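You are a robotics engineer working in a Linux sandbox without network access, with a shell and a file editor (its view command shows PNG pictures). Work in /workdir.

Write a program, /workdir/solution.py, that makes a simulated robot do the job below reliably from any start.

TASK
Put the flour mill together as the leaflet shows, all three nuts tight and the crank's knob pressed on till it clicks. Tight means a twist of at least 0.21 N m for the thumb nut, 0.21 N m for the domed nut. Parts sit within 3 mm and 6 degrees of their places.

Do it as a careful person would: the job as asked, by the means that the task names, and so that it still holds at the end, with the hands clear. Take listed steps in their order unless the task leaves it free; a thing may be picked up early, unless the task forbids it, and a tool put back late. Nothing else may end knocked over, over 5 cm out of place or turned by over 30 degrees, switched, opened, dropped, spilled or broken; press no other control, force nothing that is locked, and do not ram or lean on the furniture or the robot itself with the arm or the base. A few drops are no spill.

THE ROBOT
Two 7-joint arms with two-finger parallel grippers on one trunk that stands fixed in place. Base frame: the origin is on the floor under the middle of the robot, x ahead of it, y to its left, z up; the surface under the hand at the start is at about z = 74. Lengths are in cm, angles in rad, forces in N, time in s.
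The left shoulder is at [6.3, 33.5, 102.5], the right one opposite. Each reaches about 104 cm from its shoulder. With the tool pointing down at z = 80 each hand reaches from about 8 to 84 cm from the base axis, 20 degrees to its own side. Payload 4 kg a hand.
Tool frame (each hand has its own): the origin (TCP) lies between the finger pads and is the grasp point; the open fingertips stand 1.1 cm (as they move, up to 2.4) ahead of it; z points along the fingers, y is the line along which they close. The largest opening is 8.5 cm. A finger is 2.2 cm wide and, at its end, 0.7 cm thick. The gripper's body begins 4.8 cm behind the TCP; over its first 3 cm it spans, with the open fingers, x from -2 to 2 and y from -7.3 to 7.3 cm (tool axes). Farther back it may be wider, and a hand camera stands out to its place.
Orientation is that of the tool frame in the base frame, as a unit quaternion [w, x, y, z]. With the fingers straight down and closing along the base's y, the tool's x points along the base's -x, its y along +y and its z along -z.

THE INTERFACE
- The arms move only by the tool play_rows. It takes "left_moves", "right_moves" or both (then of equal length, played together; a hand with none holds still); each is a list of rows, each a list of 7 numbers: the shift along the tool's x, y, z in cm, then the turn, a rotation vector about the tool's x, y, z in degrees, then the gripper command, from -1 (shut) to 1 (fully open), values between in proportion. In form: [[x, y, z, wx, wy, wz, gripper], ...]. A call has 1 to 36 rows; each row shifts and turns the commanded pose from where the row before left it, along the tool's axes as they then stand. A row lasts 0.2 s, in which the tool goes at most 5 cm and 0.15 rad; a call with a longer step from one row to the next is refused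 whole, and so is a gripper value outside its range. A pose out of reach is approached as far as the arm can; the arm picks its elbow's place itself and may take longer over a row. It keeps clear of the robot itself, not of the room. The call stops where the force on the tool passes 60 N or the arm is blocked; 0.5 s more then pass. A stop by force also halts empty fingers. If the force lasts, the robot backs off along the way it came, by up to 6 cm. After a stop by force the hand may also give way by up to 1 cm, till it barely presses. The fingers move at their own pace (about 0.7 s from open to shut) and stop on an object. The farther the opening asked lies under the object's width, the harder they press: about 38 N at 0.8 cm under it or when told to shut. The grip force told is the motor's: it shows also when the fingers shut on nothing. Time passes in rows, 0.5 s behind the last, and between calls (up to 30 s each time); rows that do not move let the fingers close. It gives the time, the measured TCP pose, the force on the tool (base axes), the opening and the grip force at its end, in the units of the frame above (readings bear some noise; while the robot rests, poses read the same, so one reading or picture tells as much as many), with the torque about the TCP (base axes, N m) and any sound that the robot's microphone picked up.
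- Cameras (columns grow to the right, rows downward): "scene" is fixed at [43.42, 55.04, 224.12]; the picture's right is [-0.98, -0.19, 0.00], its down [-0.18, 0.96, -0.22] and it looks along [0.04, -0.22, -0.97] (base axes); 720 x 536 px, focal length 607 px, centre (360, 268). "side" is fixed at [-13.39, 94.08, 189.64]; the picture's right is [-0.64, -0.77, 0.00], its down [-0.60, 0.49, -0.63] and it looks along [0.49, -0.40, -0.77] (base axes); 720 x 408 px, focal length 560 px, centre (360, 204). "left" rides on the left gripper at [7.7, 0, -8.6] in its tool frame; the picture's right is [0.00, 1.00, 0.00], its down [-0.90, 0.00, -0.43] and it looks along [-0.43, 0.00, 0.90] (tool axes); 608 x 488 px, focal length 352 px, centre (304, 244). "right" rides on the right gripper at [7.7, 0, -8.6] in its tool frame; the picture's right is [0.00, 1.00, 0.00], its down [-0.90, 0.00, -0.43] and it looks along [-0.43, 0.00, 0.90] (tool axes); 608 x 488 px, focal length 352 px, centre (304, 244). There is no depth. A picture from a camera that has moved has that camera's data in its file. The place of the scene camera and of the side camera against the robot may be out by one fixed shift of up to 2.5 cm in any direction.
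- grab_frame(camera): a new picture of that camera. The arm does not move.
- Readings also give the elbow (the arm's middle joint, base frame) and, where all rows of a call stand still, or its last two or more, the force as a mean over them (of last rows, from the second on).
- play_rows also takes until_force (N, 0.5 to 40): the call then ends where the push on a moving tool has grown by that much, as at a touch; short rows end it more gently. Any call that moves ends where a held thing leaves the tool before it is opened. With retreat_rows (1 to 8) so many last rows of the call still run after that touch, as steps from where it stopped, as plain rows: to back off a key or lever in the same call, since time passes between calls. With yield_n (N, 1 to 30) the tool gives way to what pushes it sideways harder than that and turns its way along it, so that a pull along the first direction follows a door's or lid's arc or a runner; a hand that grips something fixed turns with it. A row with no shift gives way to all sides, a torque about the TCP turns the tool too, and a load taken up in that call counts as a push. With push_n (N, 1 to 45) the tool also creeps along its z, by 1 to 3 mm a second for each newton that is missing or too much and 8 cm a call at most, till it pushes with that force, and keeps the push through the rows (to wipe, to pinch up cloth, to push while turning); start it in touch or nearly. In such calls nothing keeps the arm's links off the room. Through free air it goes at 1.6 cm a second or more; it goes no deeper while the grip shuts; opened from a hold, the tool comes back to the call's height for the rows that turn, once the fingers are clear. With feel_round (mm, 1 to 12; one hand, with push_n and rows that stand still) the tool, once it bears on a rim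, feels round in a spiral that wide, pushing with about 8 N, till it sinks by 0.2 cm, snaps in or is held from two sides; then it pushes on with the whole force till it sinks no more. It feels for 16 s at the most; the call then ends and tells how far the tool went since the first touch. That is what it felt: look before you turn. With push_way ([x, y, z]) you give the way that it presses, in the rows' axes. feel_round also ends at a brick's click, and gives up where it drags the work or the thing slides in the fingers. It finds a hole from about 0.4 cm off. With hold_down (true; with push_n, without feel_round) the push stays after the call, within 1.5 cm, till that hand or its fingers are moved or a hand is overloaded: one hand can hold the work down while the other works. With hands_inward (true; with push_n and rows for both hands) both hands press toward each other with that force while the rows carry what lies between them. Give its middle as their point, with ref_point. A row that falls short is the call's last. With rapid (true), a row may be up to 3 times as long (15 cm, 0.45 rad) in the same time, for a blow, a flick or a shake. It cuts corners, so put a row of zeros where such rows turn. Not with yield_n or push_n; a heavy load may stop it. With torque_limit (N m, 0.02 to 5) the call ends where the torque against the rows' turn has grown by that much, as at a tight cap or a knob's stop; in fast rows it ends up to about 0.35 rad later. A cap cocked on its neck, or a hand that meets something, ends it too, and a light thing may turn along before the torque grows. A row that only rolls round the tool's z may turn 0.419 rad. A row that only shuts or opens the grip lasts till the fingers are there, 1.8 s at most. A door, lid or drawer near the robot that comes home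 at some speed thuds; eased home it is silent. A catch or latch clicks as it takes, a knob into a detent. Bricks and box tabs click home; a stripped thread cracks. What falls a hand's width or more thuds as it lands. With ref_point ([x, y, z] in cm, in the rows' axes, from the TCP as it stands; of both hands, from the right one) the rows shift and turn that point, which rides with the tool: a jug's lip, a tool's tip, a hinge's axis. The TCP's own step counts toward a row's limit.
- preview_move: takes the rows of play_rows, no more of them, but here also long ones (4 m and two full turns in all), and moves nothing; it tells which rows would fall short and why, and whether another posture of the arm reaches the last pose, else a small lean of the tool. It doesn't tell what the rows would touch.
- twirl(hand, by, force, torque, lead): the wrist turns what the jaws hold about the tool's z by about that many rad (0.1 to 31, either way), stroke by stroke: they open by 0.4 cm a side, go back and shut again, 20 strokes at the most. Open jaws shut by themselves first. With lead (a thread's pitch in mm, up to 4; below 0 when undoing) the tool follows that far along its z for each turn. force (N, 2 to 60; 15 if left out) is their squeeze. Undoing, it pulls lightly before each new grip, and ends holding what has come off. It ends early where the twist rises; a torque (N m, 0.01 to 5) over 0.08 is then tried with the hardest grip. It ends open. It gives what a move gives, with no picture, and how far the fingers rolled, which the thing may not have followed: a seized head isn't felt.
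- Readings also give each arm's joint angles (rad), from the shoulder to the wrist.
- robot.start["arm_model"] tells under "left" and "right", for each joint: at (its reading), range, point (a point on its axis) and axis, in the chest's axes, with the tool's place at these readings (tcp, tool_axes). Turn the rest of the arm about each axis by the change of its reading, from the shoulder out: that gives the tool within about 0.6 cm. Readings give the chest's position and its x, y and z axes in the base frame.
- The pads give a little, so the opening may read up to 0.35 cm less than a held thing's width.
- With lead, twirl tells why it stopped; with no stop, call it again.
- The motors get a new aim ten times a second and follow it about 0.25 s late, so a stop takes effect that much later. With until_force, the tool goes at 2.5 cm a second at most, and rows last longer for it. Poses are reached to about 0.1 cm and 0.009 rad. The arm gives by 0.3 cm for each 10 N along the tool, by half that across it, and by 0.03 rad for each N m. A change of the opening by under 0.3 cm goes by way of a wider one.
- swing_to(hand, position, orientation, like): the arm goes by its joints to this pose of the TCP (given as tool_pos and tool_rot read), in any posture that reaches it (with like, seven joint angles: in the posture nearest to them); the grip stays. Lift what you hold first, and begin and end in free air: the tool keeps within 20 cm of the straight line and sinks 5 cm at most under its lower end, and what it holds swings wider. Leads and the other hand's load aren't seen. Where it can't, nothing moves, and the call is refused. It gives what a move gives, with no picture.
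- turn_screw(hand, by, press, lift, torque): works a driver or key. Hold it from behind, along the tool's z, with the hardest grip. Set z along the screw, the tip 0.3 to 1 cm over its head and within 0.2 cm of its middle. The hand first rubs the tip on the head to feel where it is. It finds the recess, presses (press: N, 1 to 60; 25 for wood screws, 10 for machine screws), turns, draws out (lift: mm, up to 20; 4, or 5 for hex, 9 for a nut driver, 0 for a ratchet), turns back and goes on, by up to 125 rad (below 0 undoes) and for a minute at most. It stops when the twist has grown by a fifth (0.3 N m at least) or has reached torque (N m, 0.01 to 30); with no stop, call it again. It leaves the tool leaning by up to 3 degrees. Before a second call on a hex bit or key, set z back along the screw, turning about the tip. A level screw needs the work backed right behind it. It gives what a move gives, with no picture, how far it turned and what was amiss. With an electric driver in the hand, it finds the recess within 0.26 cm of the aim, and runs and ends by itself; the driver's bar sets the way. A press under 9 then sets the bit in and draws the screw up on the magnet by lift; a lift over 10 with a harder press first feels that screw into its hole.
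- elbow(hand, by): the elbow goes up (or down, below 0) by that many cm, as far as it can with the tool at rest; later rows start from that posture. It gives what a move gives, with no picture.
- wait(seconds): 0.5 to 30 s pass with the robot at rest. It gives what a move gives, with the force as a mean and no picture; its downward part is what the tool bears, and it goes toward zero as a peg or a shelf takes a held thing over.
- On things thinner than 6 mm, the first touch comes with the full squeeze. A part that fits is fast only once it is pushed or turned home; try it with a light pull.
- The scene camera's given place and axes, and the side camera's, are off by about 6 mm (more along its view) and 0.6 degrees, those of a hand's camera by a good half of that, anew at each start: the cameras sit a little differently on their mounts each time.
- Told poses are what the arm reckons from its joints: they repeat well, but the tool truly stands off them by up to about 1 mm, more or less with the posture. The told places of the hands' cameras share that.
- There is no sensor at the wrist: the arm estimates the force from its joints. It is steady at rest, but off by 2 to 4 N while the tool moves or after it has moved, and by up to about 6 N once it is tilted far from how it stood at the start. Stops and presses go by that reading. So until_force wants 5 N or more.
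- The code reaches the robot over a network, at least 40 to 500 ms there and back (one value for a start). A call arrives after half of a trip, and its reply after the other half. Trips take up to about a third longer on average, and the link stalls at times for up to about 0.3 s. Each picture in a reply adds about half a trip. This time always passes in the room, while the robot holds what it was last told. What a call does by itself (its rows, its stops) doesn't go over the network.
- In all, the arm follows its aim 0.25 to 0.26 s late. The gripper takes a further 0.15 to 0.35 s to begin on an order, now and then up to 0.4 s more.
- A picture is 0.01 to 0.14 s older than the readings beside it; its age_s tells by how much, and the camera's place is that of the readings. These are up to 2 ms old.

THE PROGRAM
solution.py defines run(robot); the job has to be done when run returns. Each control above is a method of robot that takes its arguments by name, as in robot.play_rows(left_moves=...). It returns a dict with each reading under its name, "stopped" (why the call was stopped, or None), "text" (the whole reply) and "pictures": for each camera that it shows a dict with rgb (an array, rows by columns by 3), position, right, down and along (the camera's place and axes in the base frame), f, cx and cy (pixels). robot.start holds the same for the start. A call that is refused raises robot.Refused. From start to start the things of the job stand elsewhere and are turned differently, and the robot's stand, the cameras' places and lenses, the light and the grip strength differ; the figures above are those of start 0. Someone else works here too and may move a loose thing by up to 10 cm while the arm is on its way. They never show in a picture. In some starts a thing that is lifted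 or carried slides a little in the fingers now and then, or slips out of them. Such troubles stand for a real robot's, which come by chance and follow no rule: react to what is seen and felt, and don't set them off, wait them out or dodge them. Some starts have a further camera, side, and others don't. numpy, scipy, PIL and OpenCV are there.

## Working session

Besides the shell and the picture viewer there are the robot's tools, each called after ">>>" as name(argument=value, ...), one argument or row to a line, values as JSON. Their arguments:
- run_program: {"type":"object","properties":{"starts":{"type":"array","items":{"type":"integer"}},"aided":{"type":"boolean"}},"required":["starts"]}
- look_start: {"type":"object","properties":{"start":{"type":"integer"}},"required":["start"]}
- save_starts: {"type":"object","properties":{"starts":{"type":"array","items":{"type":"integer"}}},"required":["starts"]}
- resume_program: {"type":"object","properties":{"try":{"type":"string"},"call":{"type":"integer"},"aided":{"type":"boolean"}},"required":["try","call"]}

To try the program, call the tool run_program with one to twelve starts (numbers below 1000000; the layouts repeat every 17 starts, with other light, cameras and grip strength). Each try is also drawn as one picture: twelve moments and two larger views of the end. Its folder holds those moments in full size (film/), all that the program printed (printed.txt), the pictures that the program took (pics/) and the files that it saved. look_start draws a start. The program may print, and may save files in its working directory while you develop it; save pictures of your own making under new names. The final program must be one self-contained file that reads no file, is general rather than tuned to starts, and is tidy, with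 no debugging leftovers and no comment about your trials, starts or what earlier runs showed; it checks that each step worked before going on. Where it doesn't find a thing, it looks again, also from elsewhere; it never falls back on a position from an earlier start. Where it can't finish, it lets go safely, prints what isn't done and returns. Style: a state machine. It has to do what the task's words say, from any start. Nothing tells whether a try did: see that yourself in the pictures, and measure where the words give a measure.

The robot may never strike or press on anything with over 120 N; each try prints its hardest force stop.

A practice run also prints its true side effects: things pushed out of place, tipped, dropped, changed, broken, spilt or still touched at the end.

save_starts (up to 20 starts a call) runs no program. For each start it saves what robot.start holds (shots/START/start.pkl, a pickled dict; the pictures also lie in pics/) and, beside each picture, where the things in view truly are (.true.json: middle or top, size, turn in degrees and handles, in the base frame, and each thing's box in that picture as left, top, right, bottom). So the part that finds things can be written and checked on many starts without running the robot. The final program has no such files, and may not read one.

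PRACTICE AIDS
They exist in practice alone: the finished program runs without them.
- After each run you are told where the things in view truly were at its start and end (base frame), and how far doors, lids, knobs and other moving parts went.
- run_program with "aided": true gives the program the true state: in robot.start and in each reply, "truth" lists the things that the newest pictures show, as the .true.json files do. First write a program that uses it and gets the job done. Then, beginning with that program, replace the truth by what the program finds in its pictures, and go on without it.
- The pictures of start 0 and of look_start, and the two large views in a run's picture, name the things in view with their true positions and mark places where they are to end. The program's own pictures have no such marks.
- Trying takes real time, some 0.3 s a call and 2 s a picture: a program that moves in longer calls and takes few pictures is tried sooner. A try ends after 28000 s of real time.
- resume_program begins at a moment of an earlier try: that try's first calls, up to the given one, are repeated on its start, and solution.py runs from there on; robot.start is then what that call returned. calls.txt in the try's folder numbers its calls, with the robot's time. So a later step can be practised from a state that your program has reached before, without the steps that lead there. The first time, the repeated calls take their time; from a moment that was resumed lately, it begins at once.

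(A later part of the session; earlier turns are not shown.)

```bash
cd /workdir && cat src/40_vision.py src/45_finder.py
```

```text
# ---------------------------------------------------------------- pictures and fitting

def sample(image, pixels, border=cv2.BORDER_REPLICATE):
    """Bilinear samples of an image on a two-dimensional array of (column, row)."""
    return cv2.remap(image, pixels.astype(np.float32), None, cv2.INTER_LINEAR, borderMode=border)


def grain_of(image, faint=1.0):
    """Per pixel, the doubled direction across a crisp edge, of length 0 to 1."""
    def tensor(tones):
        dx, dy = (cv2.Sobel(tones, cv2.CV_32F, i, 1 - i, scale=1 / 8) for i in (1, 0))
        return (dx * dx - dy * dy).sum(2), 2 * (dx * dy).sum(2), (dx * dx + dy * dy).sum(2)

    cos, sin, power = tensor(image)
    crisp = np.maximum(np.sqrt(power) - 0.8 * np.sqrt(tensor(cv2.GaussianBlur(image, (0, 0), 3.5))[2]), 0) ** 2
    weight = crisp / (crisp + faint ** 2) / (power + 1e-6)
    return np.dstack([cos * weight, sin * weight]).astype(np.float32)


class View:
    """A picture with the pose of its camera, and the solids of the hand that blocks part of it."""

    def __init__(self, picture, correction=np.eye(4)):
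        axes = np.stack([picture['right'], picture['down'], picture['along']], 1)
        self.told = shift(*picture['position'])
        self.told[:3, :3] = Rotation.from_matrix(axes).as_matrix()
        self.pose = self.told @ correction
        self.rgb, self.focal = picture['rgb'], picture['f']
        self.middle = np.array([picture['cx'], picture['cy']]) - 0.5
        self.limits = np.array(self.rgb.shape[1::-1]) - 1
        self.blockers = []

    @property
    def eye(self):
        return self.pose[:3, 3]

    @cached_property
    def image(self):
        """The picture with its dark tones spread and its grain smoothed."""
        return cv2.GaussianBlur(100 * np.log(self.rgb.astype(np.float32) + 40), (0, 0), 0.7)

    @cached_property
    def grain(self):
        return grain_of(self.image)

    def coloured(self, colour):
        """A mask of the pixels that have the colour."""
        tones = cv2.cvtColor(cv2.blur(self.rgb, (3, 3)).astype(np.float32) / 255, cv2.COLOR_RGB2HSV)
        tones[..., 0] = (tones[..., 0] + 30) % 360 - 30
        return np.max([cv2.inRange(tones, np.float64(low), np.float64(high)) for low, high in colour], 0)

    def pixels(self, in_camera):
        return self.middle + self.focal * in_camera[..., :2] / np.maximum(in_camera[..., 2:], 0.1)

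    def project(self, points):
        return self.pixels((points - self.eye) @ self.pose[:3, :3])

    def shows(self, points, solids=(), margin=3):
        """Which of the points lie in the picture and behind none of the solids."""
        pixels = self.project(points)
        shown = np.all((pixels > margin) & (pixels < self.limits - margin), -1)
        if shown.any():
            middle = points.mean(0)
            ray, spread = self.eye - middle, np.linalg.norm(points - middle, axis=1).max()
            for solid in [*self.blockers, *solids]:
                offset = solid.pose[:3, 3] - middle
                aside = offset - min(max(offset @ ray / (ray @ ray), 0), 1) * ray
                if aside @ aside < (spread + solid.bulk) ** 2:
                    shown &= ~solid.hides(points, self.eye)
        return shown

    def trace(self, shape, pose, solids=()):
        """The shown outline of a shape at a pose: its own points, their pixels and normals."""
        points, tangents = shape.outline(moved(inverse(pose), self.eye))
        world = moved(pose, points)
        pixels = self.project(world)
        shown = self.shows(world, solids)
        along = unit(self.project(moved(pose, points + 0.01 * tangents)) - pixels)
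        return points[shown], pixels[shown], (along[:, ::-1] * [1, -1])[shown]

    def edges_near(self, pixels, normals, reach):
        """For each pixel, the offset along its normal to the likeliest edge, and a trust of 0 to 1."""
        steps = np.arange(-reach - 1.5, reach + 1.6, 0.5)
        lines = pixels[:, None] + steps[:, None] * normals[:, None]
        aside = (normals[:, ::-1] * [1, -1])[:, None]
        profile = sum(sample(self.image, lines + k * aside) for k in (-1.3, 0, 1.3)) / 3
        slope = np.linalg.norm(profile[:, 2:] - profile[:, :-2], axis=2)
        before, here, after, steps = slope[:, :-2], slope[:, 1:-1], slope[:, 2:], steps[2:-2]
        peaks = np.where((here >= before) & (here > after), here, 0)
        best = (peaks / (peaks + 8) * np.exp(-0.5 * (steps / reach) ** 2)).argmax(1)
        rows = np.arange(len(best))
        before, here, after, peak = (each[rows, best] for each in (before, here, after, peaks))
        offsets = steps[best] + np.clip(0.25 * (after - before) / (2 * here - before - after + 1e-6), -0.3, 0.3)
        grain = sample(self.grain, (pixels + offsets[:, None] * normals)[None])[0]
        return offsets, np.maximum((grain * doubled(normals)).sum(1), 0) ** 2 * (peak > 0)


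def doubled(normals):
    return np.c_[normals[:, 0] ** 2 - normals[:, 1] ** 2, 2 * normals[:, 0] * normals[:, 1]]


def adjust(sightings, poses_of, spreads, reaches, start=None):
    """Finds the parameters that lay outlines on the edges in pictures.

    A sighting is (view, shape, solids in the way); poses_of(parameters) gives a pose for each.
    Returns the parameters and the share of the outlines that is borne out, in their weaker direction.
    """
    spreads = np.array(spreads, float)
    scaled = np.zeros(len(spreads)) if start is None else start / spreads

    def measure(reach):
        found = []
        for (view, shape, solids), pose in zip(sightings, poses_of(scaled * spreads)):
            points, pixels, normals = view.trace(shape, pose, solids)
            offsets, trust = view.edges_near(pixels, normals, reach) if len(points) else np.zeros((2, 0))
            found.append((points, pixels + offsets[:, None] * normals, normals, trust, offsets))
        return found

    def misses(values, found):
        return np.concatenate([((view.project(moved(pose, points)) - edges) * normals).sum(1)
                               for (view, _, _), pose, (points, edges, normals, _, _)
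                               in zip(sightings, poses_of(values * spreads), found)])

    for reach in reaches:
        found = measure(reach)
        trust = np.concatenate([each[3] for each in found])
        miss = misses(scaled, found)
        slopes = np.array([misses(scaled + step, found) - miss for step in 1e-3 * np.eye(len(scaled))]) / 1e-3
        change = np.zeros(len(scaled))
        for tolerance in np.array([0.7, 0.45, 0.3, 0.3]) * reach:
            weighted = slopes * 0.5 * trust / (1 + ((miss + change @ slopes) / tolerance) ** 2) ** 2
            change = -np.linalg.solve(weighted @ slopes.T + np.eye(len(scaled)), weighted @ miss + scaled)
        scaled = scaled + change
    shares, counts = [], []
    for _, _, normals, trust, offsets in measure(2):
        borne = np.sqrt(trust) * np.exp(-0.5 * (offsets / 1.3) ** 2)
        ratio = np.linalg.solve(normals.T @ normals + 0.5 * np.eye(2), normals.T @ (borne[:, None] * normals))
        shares.append(np.sort(np.linalg.eigvals(ratio).real) @ [0.85, 0.15])
        counts.append(len(normals))
    return scaled * spreads, float(np.dot(shares, counts) / max(sum(counts), 20))


def nudged(pose, pivot, values):
    """The pose shifted along and turned about the axes of the pivot."""
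    axes, origin = pivot[:3, :3], pivot[:3, 3]
    return shift(*origin + axes @ values[:3]) @ twist(axes @ np.radians(values[3:])) @ shift(*-origin) @ pose


def fit(views, shape, pose, spreads, solids=(), reaches=(6, 4, 2.5, 2), pivot=None):
    """Refines the pose of a shape; returns it with the share of its outline that was seen."""
    pivot = shift(*moved(pose, shape.centre)) if pivot is None else pivot
    values, support = adjust([(view, shape, solids) for view in views],
                             lambda values: [nudged(pose, pivot, values)] * len(views), spreads, reaches)
    return nudged(pose, pivot, values), support


def fit_square(views, shape, pose, spreads, solids, pivot=None):
    """Like fit, for a round part with a square that may stand at any turn."""
    trials = [fit(views, shape, pose @ turn('z', yaw), spreads, solids, (4, 3, 2), pivot)
              for yaw in (0, 18, -18, 36, -36)]
    return trials[np.argmax([support - 0.025 * bool(rank) for rank, (_, support) in enumerate(trials)])]


def sweep(view, shape, pose, limits, steps, solids=(), pivot=None):
    """The pose that suits the view best on a grid of nudges."""
    pivot = shift(*moved(pose, shape.centre)) if pivot is None else pivot
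    points, _, normals = (thinned(each, 150) for each in view.trace(shape, pose, solids))
    if not len(points):
        return pose
    ranges = [np.arange(-(limit // step), limit // step + 1) * step for limit, step in zip(limits, np.repeat(steps, 3))]
    shifts = np.array(list(itertools.product(*ranges[:3])))
    grain, found = cv2.GaussianBlur(grain_of(view.image, 2.0), (0, 0), 1.5), []
    for turns in itertools.product(*ranges[3:]):
        places = moved(nudged(pose, pivot, [0, 0, 0, *turns]), points) + (shifts @ pivot[:3, :3].T)[:, None]
        match = (sample(grain, view.project(places), cv2.BORDER_CONSTANT) * doubled(normals)).sum(2)
        scores = np.maximum(match, 0).mean(1)
        found.append((scores.max(), *shifts[scores.argmax()], *turns))
    return nudged(pose, pivot, max(found)[1:])


def refit(view, shape, pose, spreads, limits, solids=(), pivot=None):
    """Refines a pose that is most likely right to within `spreads`, but may have changed by up to `limits`."""
    near = fit([view], shape, pose, spreads, solids, (5, 3, 2), pivot)
    guess = sweep(view, shape, pose, limits, (0.1, min(4.0, 15 / shape.size)), solids, pivot)
    wider = np.where(limits, np.maximum(spreads, [0.2, 0.2, 0.2, 3, 3, 3]), spreads)
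    far = fit([view], shape, guess, wider, solids, (5, 3, 2, 2), pivot)
    return far if far[1] > near[1] + 0.06 else near


def fit_held(view, kind, pose, pads, solids, is_known):
    """Refines the pose of a part between the pads, where it may have slid, or turned about their axis.

    The more of a change a fit takes, the better it has to be borne out.
    """
    shape, closing = kind.shape, view.tool[:3, 1]
    across = unit(np.cross(closing, pose[:3, 2] + 0.001 * view.tool[:3, 2]))
    pivot = shift(*pads)
    pivot[:3, :3] = np.c_[across, closing, np.cross(across, closing)]
    spin, flutes = {0: 0.01, 30: 4, 90: 2}.get(kind.period, 0.7), 15 * (kind is DOMED_NUT)
    step, doubt = min(5.0, 24 / shape.size), 0.05 if shape.size > 6.5 else 0.12

    def tried(guess, slide, tilt, handicap):
        found, support = fit([view], shape, guess, (slide, 0.06, slide, 0.3, tilt, spin), solids, (4, 3, 2, 2), pivot)
        return support - handicap, found, support

    def swept(start, limits, steps):
        return sweep(view, shape, start, limits, steps, solids, pivot)

    trials = [tried(pose, 0.07, 0.6, 0),
              tried(swept(pose, (0.41, 0.11, 0.11, 0, 0, flutes), (0.05, 5)), 0.07, 0.6, 0.03),
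              tried(swept(pose, (0.31, 0, 0.11, 0, 6, flutes), (0.1, step / 2)), 0.08, 2.5, doubt)]
    trials += [tried(swept(pose @ shift(z=-drop), (0.21, 0, 0.51, 0, 2, 0), (0.1, 1)), 0.2, 1, doubt + 0.02)
               for drop in np.arange(1, shape.high[2] / 3)]
    trials += [tried(swept(nudged(pose, pivot, [0, 0, 0, 0, tilt, 0]), (1.3, 0, 1.3, 0, 6, flutes / 1.5), (0.1, step)),
                     0.2, 3, doubt + 0.07) for tilt in range(-48, 49, 12)]
    if is_known:
        support = fit([view], shape, pose, np.ones(6), solids, ())[1]
        trials.append((support + 0.04, pose, support))
    return max(trials, key=lambda trial: trial[0])[1:]


# ---------------------------------------------------------------- finding loose parts

def rough_mill(view):
    """The pose of the mill to within a few cm, from the pale tray on the red table; None if that does not show."""
    grid = np.dstack(np.meshgrid(np.arange(-10.0, 130), np.arange(-110.0, 110), [BOARD], indexing='ij'))
    pale, red = (sample(view.coloured(colour), view.project(grid), cv2.BORDER_CONSTANT) / 255
                 for colour in (PINE, MAHOGANY))
    near = np.dstack(np.meshgrid(np.arange(-55.0, 56), np.arange(-55.0, 56), [BOARD - 0.5], indexing='ij'))
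    found = []
    for yaw in range(-44, 45, 2):
        gap = TRAY.solids[0].gap(moved(turn('z', -yaw), near))
        inside, around = (cv2.filter2D(tones, -1, area / area.sum(), borderType=cv2.BORDER_CONSTANT)
                          for tones, area in ((pale - red, gap < 0), (red - pale, (gap > 0) & (gap < 6))))
        scores = np.maximum(inside, 0) * around
        found.append((scores.max(), *grid.reshape(-1, 3)[scores.argmax(), :2], yaw))
    score, x, y, yaw = max(found)
    return shift(x, y) @ turn('z', yaw) if score > 0.02 else None


def settled(kind, pose):
    """The pose of a resting part, set exactly upright on its support if it stands nearly so."""
    if kind.reversible and pose[2, 2] < -0.2:
        pose = pose @ shift(z=kind.shape.high[2]) @ turn('x', 180)
    if angle(pose[:3, 2], UP) > 2 + 20 / kind.shape.size ** 1.5:
        return pose
    upright = shift(*moved(pose, kind.shape.centre)) @ turn('z', heading(pose)) @ shift(*-kind.shape.centre)
    levels = np.array([TABLE] + [block.high[2] for block in SUPPORTS])
    drop = min(upright[2, 3] - levels, key=abs)
    return shift(z=-drop * (abs(drop) < 0.65)) @ upright


def likeness(views, kind, pose, support, solids):
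    """How well the views bear out a part, from the share of its outline that shows and from its colour."""
    points, colour = moved(pose, kind.mark[0]), kind.mark[1]
    shares = np.concatenate([sample(view.coloured(colour), view.project(points)[None])[0][view.shows(points, solids)]
                             for view in views]) / 255
    return support * min(1.0, 0.3 + 1.4 * (shares.sum() + 1) / (len(shares) + 2))


class Finder:
    """Tries the ways in which a part can rest on the table against the edges and colours in a set of views."""

    STEP, SCALE, LEVEL = 0.35, 9.0, 76.0
    CORNER, EXTENT = np.array([-34.0, -70.0]), np.array([70.0, 140.0])
    SURE, PLAUSIBLE, CONCEIVABLE = 0.56, 0.33, 0.25
    # For each manner of resting, how much it is believed, and how far a fit may shift and turn the part.
    MANNERS = {'upright': (1.0, (0.3, 0.3, 0.05, 1, 1, 10)), 'leaning': (0.9, (0.3, 0.3, 0.2, 4, 4, 10)),
               'lying': (0.9, (0.3, 0.3, 0.05, 1, 1, 10)), 'inverted': (0.9, (0.3, 0.3, 0.05, 1, 1, 10)),
               'tumbled': (0.8, (0.4, 0.4, 0.3, 6, 6, 10))}

    def __init__(self, views, mill, solids):
        self.views, self.mill, self.solids = views, mill, solids
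        x, y = np.meshgrid(*(np.arange(0, length, self.STEP) for length in self.EXTENT), indexing='ij')
        spots = np.c_[x.ravel(), y.ravel(), 0 * x.ravel()] + [*self.CORNER, 0]
        self.columns, self.ground = x.shape[1], ground_level(spots)
        spots[:, 2] = self.ground
        self.index = np.flatnonzero((np.abs(spots[:, 0] - 1) < 24) & (np.abs(spots[:, 1]) < 59)
                                    & (LEAFLET_FOOT.gap(spots) > 0))
        self.spots = spots[self.index].astype(np.float32)
        self.eyes = moved(inverse(mill), [view.eye for view in views]).astype(np.float32)
        slants = np.linalg.norm(self.spots[:, None, :2] - self.eyes[:, :2], axis=2) / (self.eyes[:, 2] - self.LEVEL)
        for slant, view in zip(slants.T, views):
            near = np.flatnonzero(slant < 1.2)
            slant[near] += 2 * ~view.shows(moved(mill, self.spots[near] + 1.5 * UP), solids, margin=15)
        self.choice = np.argsort(slants, 1)[:, :4]
        self.valid = np.take_along_axis(slants, self.choice, 1) < 1.2
        self.charts = np.zeros((len(views), *(self.EXTENT * self.SCALE).astype(int), 9), np.uint8)
        for chart, view in zip(self.charts, views):
            self.draw(chart, view)

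    def from_above(self, view, image):
        plane = moved(self.mill, np.c_[self.CORNER + [[0, 0], [1, 0], [0, 1]], [self.LEVEL] * 3])
        origin, x, y = (plane - view.eye) @ view.pose[:3, :3]
        lens = np.c_[view.focal * np.eye(3)[:, :2], [*view.middle, 1]]
        return cv2.warpPerspective(image, lens @ np.c_[(y - origin) / self.SCALE, (x - origin) / self.SCALE, origin],
                                   self.charts.shape[2:0:-1], flags=cv2.INTER_LINEAR | cv2.WARP_INVERSE_MAP,
                                   borderMode=cv2.BORDER_REPLICATE)

    def draw(self, chart, view):
        """Charts the view from straight above: the strength of edges in eight directions; layer 8 is for a colour."""
        grain = grain_of(self.from_above(view, view.image), 3.5)
        for layer, double in enumerate(np.arange(8) * np.pi / 4):
            strength = np.maximum(grain @ np.float32([np.cos(double), np.sin(double)]), 0) ** 2
            chart[..., layer] = cv2.blur(cv2.dilate((255 * strength).astype(np.uint8), np.ones((3, 3))), (3, 3))

    def read(self, rows, heights, points, layers, count):
        """The mean of the charts at points set on some of the spots, over the steepest views of each spot."""
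        choice, valid = self.choice[rows, :count], self.valid[rows, :count]
        eyes = self.eyes[choice][:, :, None]
        stretch = (eyes[..., 2] - self.LEVEL) / np.maximum(eyes[..., 2] - (heights[:, None, None] + points[:, 2]), 1)
        cell = choice[:, :, None]
        for axis in (0, 1):
            place = (self.spots[rows, axis, None, None] + points[:, axis] - eyes[..., axis]) * stretch
            place = (place + (eyes[..., axis] - float(self.CORNER[axis]))) * self.SCALE + 0.5
            size = self.charts.shape[1 + axis]
            cell = cell * size + np.clip(place, 0, size - 1).astype(int)
        return (self.charts.ravel()[cell * 9 + layers].mean(2) / 255 * valid).sum(1) / (valid.sum(1) + 0.25)

    def relief(self, solids):
        """The ground with the solids standing on it."""
        ground, spots = self.ground.copy(), moved(self.mill, self.spots) * [1, 1, 0]
        for solid in solids:
            rows = np.flatnonzero(self.around(solid.pose[:3, 3], solid.bulk))
            levels = solid.pose[2, 3] + np.arange(-solid.bulk, solid.bulk, 0.2)
            tops = (levels * (solid.gap(spots[rows, None] + levels[:, None] * UP) < 0.1)).max(1)
            ground[self.index[rows]] = np.maximum(ground[self.index[rows]], tops)
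        return ground

    def around(self, place, radius):
        return np.linalg.norm((self.spots - moved(inverse(self.mill), place))[:, :2], axis=1) < radius

    def attitudes(self, kind, manner):
        """Attitudes of a part, each with its tilt over an edge of the tray and the spots where it may occur."""
        def spins(period):
            count = 1 + int(np.radians(period) * kind.shape.size / 1.4)
            return [turn('z', period * each / count) for each in range(count)]

        if manner == 'tumbled':
            axes, sweep_of_tilt = ('xy', 350) if kind.period > 90 else ('y', 180)
            return [(spin @ turn(axis, tilt), np.eye(4), True) for axis in axes for spin in spins(360)
                    for tilt in range(0, sweep_of_tilt // (1 + kind.reversible) + 1, 10)]
        if manner != 'leaning':
            found = {'upright': spins(kind.period),
                     'lying': [spin @ side for side in kind.lying for spin in spins(180 if kind.reversible else 360)],
                     'inverted': [spin @ turn('x', 180) for spin in spins(kind.period) if not kind.reversible]}
            return [(attitude, np.eye(4), True) for attitude in found[manner]]
        found = []
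        for axis, sign in itertools.product((0, 1), (1, -1)):
            beyond = sign * (self.spots[:, axis] - (TRAY.high if sign > 0 else TRAY.low)[axis])
            near = (beyond > -1.5) & (beyond < 5) & (TRAY.solids[0].gap(self.spots) < 5)
            for tilt in np.radians([7, 14, 22, 30]):
                tip = twist(tilt * sign * np.cross(UP, np.eye(3)[axis]))
                found += [(spin, tip, near) for spin in spins(kind.period)]
        return found

    def guesses(self, kind, manner, free, ground, count):
        """The likeliest poses, on the free spots, for a part that rests in the given manner."""
        shape, found, outlines = kind.shape, [], {}
        for attitude, tip, allowed in self.attitudes(kind, manner):
            rows = np.flatnonzero(free & allowed)
            pose = tip @ attitude @ shift(*-shape.centre)
            levels = moved(attitude, shape.points)[:, 2]
            feet = moved(pose, thinned(shape.points, 80) if manner == 'tumbled'
                         else thinned(shape.points[levels < levels.min() + 0.1], 30))
            heights = np.zeros(len(rows), np.float32)
            for cell, foot in zip(np.round(feet[:, :2] / self.STEP).astype(int) @ [self.columns, 1], feet):
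                np.maximum(heights, ground[self.index[rows] + cell] - foot[2], heights)
            vertical = tuple(pose[2, :3].round(2))
            if vertical not in outlines:
                outlines[vertical] = [thinned(each, 60) for each in shape.outline(moved(inverse(pose), [2, 1, 60]))]
            points, tangents = outlines[vertical]
            points, core = moved(pose, points).astype(np.float32), moved(pose, shape.core).astype(np.float32)
            tangents = tangents @ pose[:3, :3].T
            layers = np.round(np.arctan2(-tangents[:, 1], tangents[:, 0]) * 8 / np.pi).astype(int) % 8
            for few, views, kept in ((12, 2, 1500), (30, 3, 200), (60, 4, 30)):
                scores = (self.read(rows, heights, thinned(points, few), thinned(layers, few), views)
                          * np.minimum(0.1 + self.read(rows, heights, core[:few // 4], 8, views), 0.7))
                best = np.argsort(-scores)[:kept]
                rows, heights, scores = rows[best], heights[best], scores[best]
            found += [(score, np.r_[spot[:2], height], pose)
                      for score, spot, height in zip(scores, self.spots[rows], heights)]
        chosen = []
        for _, centre, pose in sorted(found, key=lambda each: -each[0])[:600]:
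            rivals = [other for middle, other in chosen if np.linalg.norm(middle - centre) < 1.5]
            if len(rivals) < 2 and all(np.linalg.norm(rotation_between(other, pose)) > 0.45 for other in rivals):
                chosen.append((centre, pose))
            if len(chosen) == count:
                break
        return [self.mill @ shift(*centre) @ pose for centre, pose in chosen]

    def sightings(self, parts, taken):
        """Scored poses for parts of one kind, outside the taken solids.

        Tumbled attitudes are tried last, round where a part was lost and round the best of the doubtful poses.
        """
        kind, screens = parts[0].kind, self.solids + taken
        for chart, view in zip(self.charts, self.views):
            chart[..., 8] = self.from_above(view, view.coloured(kind.colour))
        rows = np.flatnonzero(self.valid[:, 0])
        body = np.float32(thinned(kind.shape.core, 16) - kind.shape.centre * [1, 1, 0])
        free, ground, found = np.zeros(len(self.spots), bool), self.ground, []
        free[rows] = self.read(rows, self.spots[rows, 2], body, 8, 3) > 0.02
        free[free] = clearance(taken, moved(self.mill, self.spots[free] + UP)[:, None]) > 0.6
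        for manner, (belief, spreads) in self.MANNERS.items():
            found.sort(key=lambda each: -each[0])
            sure = [pose for score, pose in found if score > self.SURE]
            is_settled = sure and (len(parts) == 1 or any(distance(sure[0], each) > 3 for each in sure))
            if is_settled and (kind.shape.size > 8 or manner == 'tumbled'):
                break
            if manner == 'tumbled':
                areas = [self.around(moved(pose, kind.shape.centre), 2.5) for _, pose in found[:4 * len(parts)]]
                areas += [self.around(part.last_seen, 15) for part in parts if part.last_seen is not None]
                free, ground = np.any(areas or [free], 0), self.relief(taken + [peg.at(self.mill) for peg in PEGS])
            for guess in self.guesses(kind, manner, free, ground, 16 if manner == 'tumbled' else 2 * len(parts) + 2):
                centre = moved(inverse(self.mill) @ guess, kind.shape.centre)
                row = np.abs(self.spots - centre)[:, :2].sum(1).argmin()
                views = [self.views[each] for each in self.choice[row][self.valid[row]]]
                if views:
                    reaches = (7, 5, 4, 3, 2) if manner == 'tumbled' else (4, 3, 2)
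                    pose, support = fit(views, kind.shape, guess, spreads, screens, reaches)
                    found.append((belief * likeness(views, kind, pose, support, screens), pose))
        return found

    def find(self, parts, taken, least):
        """Gives each of the parts a pose that scores at least so much, or None; the plainer ones come last."""
        kinds = sorted(dict.fromkeys(part.kind for part in parts), key=lambda kind: -kind.shape.size)
        groups = [[kind] for kind in kinds if kind.shape.size > 6.5]
        groups += [[kind for kind in kinds[len(groups):] if (kind is DOMED_NUT) == last] for last in (False, True)]
        for group in groups:
            wanted = [part for part in parts if part.kind in group]
            found = []
            for kind in group:
                alike = [part for part in wanted if part.kind is kind]
                for score, pose in self.sightings(alike, taken):
                    doubts = sum(part.doubts(pose) for part in alike)
                    found.append((score * 0.75 ** doubts, score, kind, pose))
            for part in wanted:
                part.pose = None
            for _, score, kind, pose in sorted(found, key=lambda each: -each[0]):
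                part = next((part for part in wanted if part.kind is kind and part.pose is None), None)
                gaps = clearance(taken, moved(pose, kind.shape.core)[:, None])
                if part and score > least and np.mean(gaps < 0) < 0.15 and gaps.min() > -0.7:
                    part.pose = pose
                    taken = taken + [solid.at(pose) for solid in kind.shape.solids]
```

```bash
cd /workdir && cat src/65_bench.py
```

```text
# ---------------------------------------------------------------- keeping track of the work

# Where the hands look from: the spot looked at, the camera's height over it, the tool's heading and its leans.
OVERVIEW = (-2, 0, 82), 36, 30, (25,)
SLANTS = (110, (-5,)), (-90, (-5,)), (-40, (50,))
LOOKOUTS = {
    'left': [((-2, 0, 82), 29, *slant) for slant in SLANTS]
    + [((x, y, 75), height, None, (15, 25))
       for x, y, height in ((12, 6, 35), (-14, 12, 35), (-2, 28, 30), (-12, 30, 30), (-2, 47, 30), (-12, 47, 30))],
    'right': [((-6, -22, 76), 30, -50, (0, 10)), ((-2, -8, 78), 32, 20, (50,)), ((-2, 0, 82), 29, 60, (25,)),
              ((-3, -20, 76), 33, 130, (0, 10))]
    + [((x, y, 75), 35, None, (15, 25, 35))
       for x, y in ((14, -12), (-14, -4), (-12, -24), (14, -28), (8, -44), (-12, -44))]}
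PARKED = {'left': shift(35, 61, 112) @ aim(0, 0), 'right': shift(35, -38, 112) @ aim(0, 0)}
TALL_PARTS = box(-3, 5, -34, 10, TABLE, 97)


def uncharted(height):
    """The space over the table in which a part of some height may stand unseen."""
    return box(-24, 28, -60, 60, TABLE, max(84, BOARD + height + 1))


class Bench:
    """What is known of the work: where the mill and its parts are, and how the working hand holds its part."""

    def __init__(self, robot):
        self.link = Link(robot)
        self.left, self.right = self.hands = [Hand(self.link, name) for name in ('left', 'right')]
        self.parts = leaflet()
        self.tray = self.mill = self.part = self.move = self.hand = self.helper = self.held = None
        self.unseen = [uncharted(0), TALL_PARTS]

    # ---- what is where

    def the(self, kind):
        return next(part for part in self.parts if part.kind is kind)

    def other(self, hand):
        return self.left if hand is self.right else self.right

    def solids(self, without=None):
        fixed = ROOM + PEGS + [block.solids[0] for block in (TRAY, STAND, *RESTS)] + self.unseen
        return ([solid.at(self.tray) for solid in fixed] + [solid.at(self.mill) for solid in BODY.solids]
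                + [solid for part in self.parts if part is not without for solid in part.solids])

    def obstacles(self, hand, without=None):
        return self.solids(without) + self.other(hand).solids()

    def screens(self, without=()):
        """What may hide a part from a camera; the base comes first."""
        solids = [box(-6.3, 6.3, -9.7, 9.7, BOARD, DECK - 0.1).at(self.mill), LEAFLET.at(self.tray)]
        if self.held is not None and self.part not in without:
            solids += [solid.at(self.carried) for solid in self.part.kind.shape.solids]
        return solids + [solid for part in self.parts if part not in without for solid in part.solids]

    @property
    def loose(self):
        return [part for part in self.parts if not part.fitted]

    @property
    def carried(self):
        return self.hand.pose @ self.held

    @property
    def lane(self):
        return self.part.lane @ self.mill[:3, :3].T

    @property
    def way(self):
        return self.mill[:3, :3] @ self.part.way

    @property
    def seat(self):
        """Where the hand has to bring the current part, given how the spindle and the crank stand."""
        seat = self.mill @ self.part.seat
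        if self.part.kind is KNOB and self.the(CRANK).fitted:
            return placed(seat, [*moved(self.the(CRANK).pose, [CRANK_ARM, 0, 0])[:2], seat[2, 3]])
        if self.part.kind in KEYED and self.the(SPINDLE).fitted:
            return seat @ turn('z', wrapped(heading(self.the(SPINDLE).pose) - heading(self.mill), 90))
        return seat

    @property
    def home(self):
        """Where the current part is to end."""
        return shift(*self.way * -DRAWER_AJAR * (self.part.kind is DRAWER)) @ self.seat

    def height_of(self, pose):
        return float((pose[:3, 3] - self.seat[:3, 3]) @ self.way)

    @property
    def height(self):
        """How far the held part is from its seat."""
        return self.height_of(self.carried)

    def is_started(self, pose):
        """Whether the current part, at this pose, is already on the last stretch to its seat."""
        aside = np.linalg.norm(np.cross(pose[:3, 3] - self.seat[:3, 3], self.way))
        return aside < 0.8 and self.height_of(pose) < self.part.stroke + 0.3 and angle(pose[:3, 2], UP) < 20

    def way_out(self):
        """The offsets through which the current part can be lifted from where it rests."""
        pose = self.part.pose
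        rise = (self.part.stroke + 2.5 - self.height_of(pose)) * self.way[2] * self.is_started(pose)
        return line(0 * UP, max(rise, HOVER) * UP)

    def planner(self, more=()):
        return Planner(self.hands, self.tray, self.part, self.way_out(), self.seat, self.lane,
                       [*self.solids(self.part), *more])

    def next_move(self, waiting=()):
        """The next move of the current part, for which others may be waiting to make room.

        If a neighbour is in its way in turn, that one becomes the current part.
        """
        part, planner, is_due = self.part, self.planner(), self.part is self.loose[0]
        away_from = None if is_due else np.vstack([part.centre, *(each.outline(each.pose) for each in waiting)])
        move, needed = planner.next_move(away_from, self.is_started(part.pose)), part.outline(part.pose)
        if is_due and (move.hand or not planner.seat):
            needed = (part.outline(self.seat) + self.lane[:, None]).reshape(-1, 3)
        elif move.hand or len(waiting) > 1:
            return move
        gaps = {each: clearance(each.solids, needed) for each in self.loose if each not in (part, *waiting)}
        if min(gaps.values(), default=6) >= (0.4 if move.hand else 6):
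            return move
        self.part = min(gaps, key=gaps.get)
        return self.next_move((*waiting, part))

    def ways_to(self, pose, lane, margin=0.25):
        """The options for holding the part, as it sits in the fingers, at a pose."""
        kind = self.part.kind
        grasps = [self.move.option.grasp._replace(tool=turn('z', spin) @ inverse(self.held))
                  for spin in range(0, 360, kind.period if kind.period > 30 else 5)]
        return options(self.hand, grasps, pose, lane, self.solids(), (0.8,), margin)

    # ---- the hands

    def park(self, hand):
        if distance(hand.pose, PARKED[hand.name]) > 2:
            hand.travel(PARKED[hand.name], self.obstacles(hand))

    def dismiss_helper(self):
        helper, self.helper = self.helper, None
        if helper:
            helper.grip(3)
            helper.move(shift(z=3) @ helper.pose)

    def use(self, hand):
        self.dismiss_helper()
        self.park(self.other(hand))
        self.hand = hand

    def holds(self):
        width = self.move.option.grasp.width
        return max(0.12, width - 0.55) < self.hand.width < width + 0.4

    # ---- looking

    def views_of(self, hand, lookouts):
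        """Takes a picture from each of the lookouts that the hand can reach."""
        self.use(hand)
        views = []
        for spot, height, yaw, leans in lookouts:
            yaws = range(-180, 180, 30) if yaw is None else range(yaw - 20, yaw + 21, 10)
            cameras = [self.tray @ aim(each, lean) @ CAMERA_MOUNT for each in yaws for lean in leans]
            tools = np.array([placed(camera, moved(self.tray, spot) + camera[:3, 2] * each / camera[2, 2])
                              for each in (height, height + 5) for camera in cameras]) @ inverse(CAMERA_MOUNT)
            solids, balls = self.obstacles(hand), np.vstack([hand_balls(each) for each in (0, WIDEST / 2, WIDEST)])
            costs, postures = hand.reach(tools[:, None], solids)
            costs[len(cameras):] += 100
            costs[clearance(solids, moved(tools, balls[:, :3]), balls[:, 3]) < 1.5] = np.inf
            if np.isfinite(costs.min()):
                try:
                    hand.travel(tools[costs.argmin()], solids, postures[costs.argmin()], WIDEST)
                except Setback:
                    continue
                views.append(hand.look())
        return views

    def calibrate(self, views):
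        """Fits the mill's pose and the way each camera sits on its mount to the views of the mill."""
        def unpack(values):
            return (shift(*values[12:14]) @ self.mill @ turn('z', values[14]),
                    [nudged(np.eye(4), np.eye(4), each) for each in (values[:6], values[6:12])])

        def poses_of(values):
            mill, mounts = unpack(values)
            return [view.pose @ inverse(view.told @ mount) @ mill for mount, own in zip(mounts, views) for view in own]

        values, support = adjust([(view, MILL, ()) for own in views for view in own], poses_of,
                                 [0.3, 0.3, 0.5, 0.3, 0.3, 0.3] * 2 + [1, 1, 1], (12, 8, 5, 3, 2, 2))
        if support < 0.5:
            raise Setback('the pictures of the base do not agree')
        self.mill, mounts = unpack(values)
        self.tray = self.mill
        for hand, mount, own in zip(self.hands, mounts, views):
            hand.correction = mount
            for view in own:
                view.pose = view.told @ mount

    def identify(self, views, parts, least=Finder.PLAUSIBLE):
        """Finds loose parts in the views."""
        if not views:
            return
        spindle = self.the(SPINDLE)
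        if spindle in parts:
            stand = self.tray @ shift(*(STAND.low + STAND.high)[:2] / 2, BOARD)
            pose, support = fit_square(views, SPINDLE.shape, stand, (0.05, 0.05, 0.01, 0.5, 0.5, 5),
                                       self.screens(parts), stand)
            if support > 0.3:
                spindle.pose, parts = pose, [part for part in parts if part is not spindle]
        taken = [solid for part in self.parts if part not in parts for solid in part.solids]
        Finder(views, self.tray, self.screens(self.parts)).find(parts, taken, least)
        for part in parts:
            if part.pose is not None:
                part.pose = settled(part.kind, part.pose)

    def find_started(self):
        """Looks from three sides for the current part on its way to its seat; returns its pose or None."""
        kind, mouth = self.part.kind, shift(*self.way * self.part.stroke)
        spot = moved(inverse(self.tray) @ blend(self.home, mouth @ self.seat, 0.3), kind.shape.centre)
        views = self.views_of(self.left, [(spot, 27, *slant) for slant in SLANTS])
        if not views:
            return None
        self.track(views[-1])
        middle, screens = blend(self.home, mouth @ self.seat, 0.5), self.screens([self.part])
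        limits = *np.abs(self.part.way) * distance(middle, self.home), 0, 0, min(kind.period / 2, 45)
        guesses = [sweep(view, kind.shape, middle, limits, (0.1, 3), screens, placed(self.mill, middle[:3, 3]))
                   for view in views]
        found = [fit(views, kind.shape, guess, (0.1, 0.1, 0.1, 2, 2, 4), screens) for guess in [self.home, *guesses]]
        scores = [likeness(views, kind, *each, screens) for each in found]
        return found[np.argmax(scores)][0] if max(scores) > 0.38 else None

    def measure(self, view, pose, limit):
        """Refines the pose of the current part, which rests within `limit` of a pose; None if it is not there."""
        kind, screens = self.part.kind, self.screens([self.part])
        spreads = (0.2, 0.2, 0.01, 0.05, 0.05, 5) if pose[2, 2] > 0.999 else (0.2, 0.2, 0.05, 2, 2, 4)
        pose, support = refit(view, kind.shape, pose, spreads, (limit, limit, 0, 0, 0, 16 * bool(kind.period)), screens)
        if kind.period == 90:
            pose, support = fit_square([view], kind.shape, pose, spreads, screens)
        return pose if likeness([view], kind, pose, support, screens) > 0.28 else None

    def is_other_way_up(self, view, pose):
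        """Whether the thread of a nut, or the grooves of the lower millstone, belie the pose of the current part."""
        kind, is_inverted = self.part.kind, pose[2, 2] < 0
        face = pose if is_inverted else pose @ shift(z=kind.shape.high[2]) @ turn('x', 180)
        if abs(pose[2, 2]) < 0.8 or angle(face[:3, 3] - view.eye, face[:3, 2]) > 52:
            return False
        if kind in NUTS:
            guess = sweep(view, NUT_FOOT, face, (0.7, 0.7, 0, 0, 0, 0), (0.1, 1))
            _, support = fit([view], NUT_FOOT, guess, (0.2, 0.2, 0.2, 8, 8, 1), (), (4, 3, 2))
            return is_inverted != (support > (0.42 if kind is THUMB_NUT else 0.49))
        if kind is LOWER_STONE:
            ring = [moved(face @ turn('z', yaw), np.outer([1.6, 1.8, 2.0], [1, 0, 0])) for yaw in range(360)]
            tones = sample(view.image, view.project(np.array(ring)))
            twelvefold = np.abs(np.fft.rfft(tones[..., 0] - tones[..., 1], axis=0)[12]).mean() / 180
            return is_inverted != (twelvefold < 2)
        return False

    def track(self, view):
        """Follows the base, which can slide on the tray, with all that is fitted to it."""
        pose, support = refit(view, BODY, self.mill, (0.1, 0.1, 1e-4, 1e-4, 1e-4, 0.3), (1.5, 1.5, 0, 0, 0, 6),
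                              self.screens()[1:], self.mill)
        if support > 0.35:
            for part in self.parts:
                if part.fitted:
                    part.pose = pose @ inverse(self.mill) @ part.pose
            self.mill = pose

    def sight_crank(self, view, screens=()):
        """Measures how far the fitted crank has swung round."""
        crank = self.the(CRANK)
        pose, support = refit(view, CRANK.shape, crank.pose, (0.04, 0.04, 0.01, 0.3, 0.3, 2), (0, 0, 0, 0, 0, 40),
                              [*self.screens([crank]), *screens], crank.pose)
        if support > 0.25:
            crank.pose = pose

    def sight_spindle(self, view):
        """Measures how the fitted spindle leans and is turned; returns its tip."""
        spindle = self.the(SPINDLE)
        foot, screens = placed(self.mill, spindle.pose[:3, 3]), self.screens([spindle])
        guess = sweep(view, SPINDLE.shape, spindle.pose, (0, 0, 0, 2, 2, 0), (1, 0.25), screens, foot)
        pose, support = fit([view], SPINDLE.shape, guess, (0.03, 0.03, 0.02, 0.5, 0.5, 2), screens, (4, 3, 2), foot)
        if support > 0.25:
            spindle.pose = pose
        return moved(spindle.pose, SPINDLE.shape.high * UP)

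    def sight_mouth(self, view):
        """How far what the current part has to go into or over is seen to lie off its nominal place."""
        part, kind = self.part, self.part.kind
        if kind is KNOB:
            self.sight_crank(view)
        mouth = self.seat[:3, 3] + self.way * part.stroke

        def offset(shape, pose, spot):
            screens = [solid.at(self.carried) for solid in kind.shape.solids]
            fitted, support = fit([view], shape, pose, (0.1, 0.1, 0.005, 0.01, 0.01, 0.5), screens, (4, 3, 2))
            return (moved(fitted @ inverse(pose), spot) - spot) * (support > 0.3)

        if kind is DRAWER:
            return 0.15 * UP
        if kind in (CASE, HOPPER):
            seen = self.parts[self.parts.index(part) - 1].centre - mouth
        elif kind is BRIDGE:
            tips = moved(self.mill, [[0, y, ROD_TOP] for y in (ROD_Y, -ROD_Y)])
            seen = np.mean([offset(ROD_TIP, shift(*tip), tip) for tip in tips], 0)
        elif part.on_spindle:
            ray = unit(self.sight_spindle(view) - view.eye)
            seen = view.eye + ray * (ray @ (mouth - view.eye)) - mouth
        elif kind in (KNOB, SPINDLE):
            below = self.the(CRANK if kind is KNOB else BEARING)
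            seen = offset(below.kind.shape, below.pose, mouth)
        else:
            seen = offset(HOLE if kind is BEARING else ROD_TIP, shift(*mouth), mouth)
        return seen * [1, 1, 0]

    def take(self, held):
        """Notes the pose of the part in the tool's frame."""
        shape, self.held = self.part.kind.shape, held
        spots = np.vstack([thinned(shape.points, 50), shape.core[:30]])
        self.hand.load = np.c_[moved(held, spots), np.full(len(spots), 0.2)]

    def inspect_load(self, view, is_known=True):
        """Measures how the part sits in the fingers; tells whether it could be made out."""
        if not self.holds():
            raise Setback('it is no longer between the fingers')
        pads = moved(view.tool, [0, 0, tip_reach(self.hand.width) - 1])
        pose, support = fit_held(view, self.part.kind, view.tool @ self.held, pads, self.screens([self.part]), is_known)
        if support > 0.3:
            self.take(inverse(view.tool) @ pose)
        return support > 0.3

    def has_slid(self, held):
        return distance(held, self.held) > 0.7 or angle(held[:3, 2], self.held[:3, 2]) > 6
```

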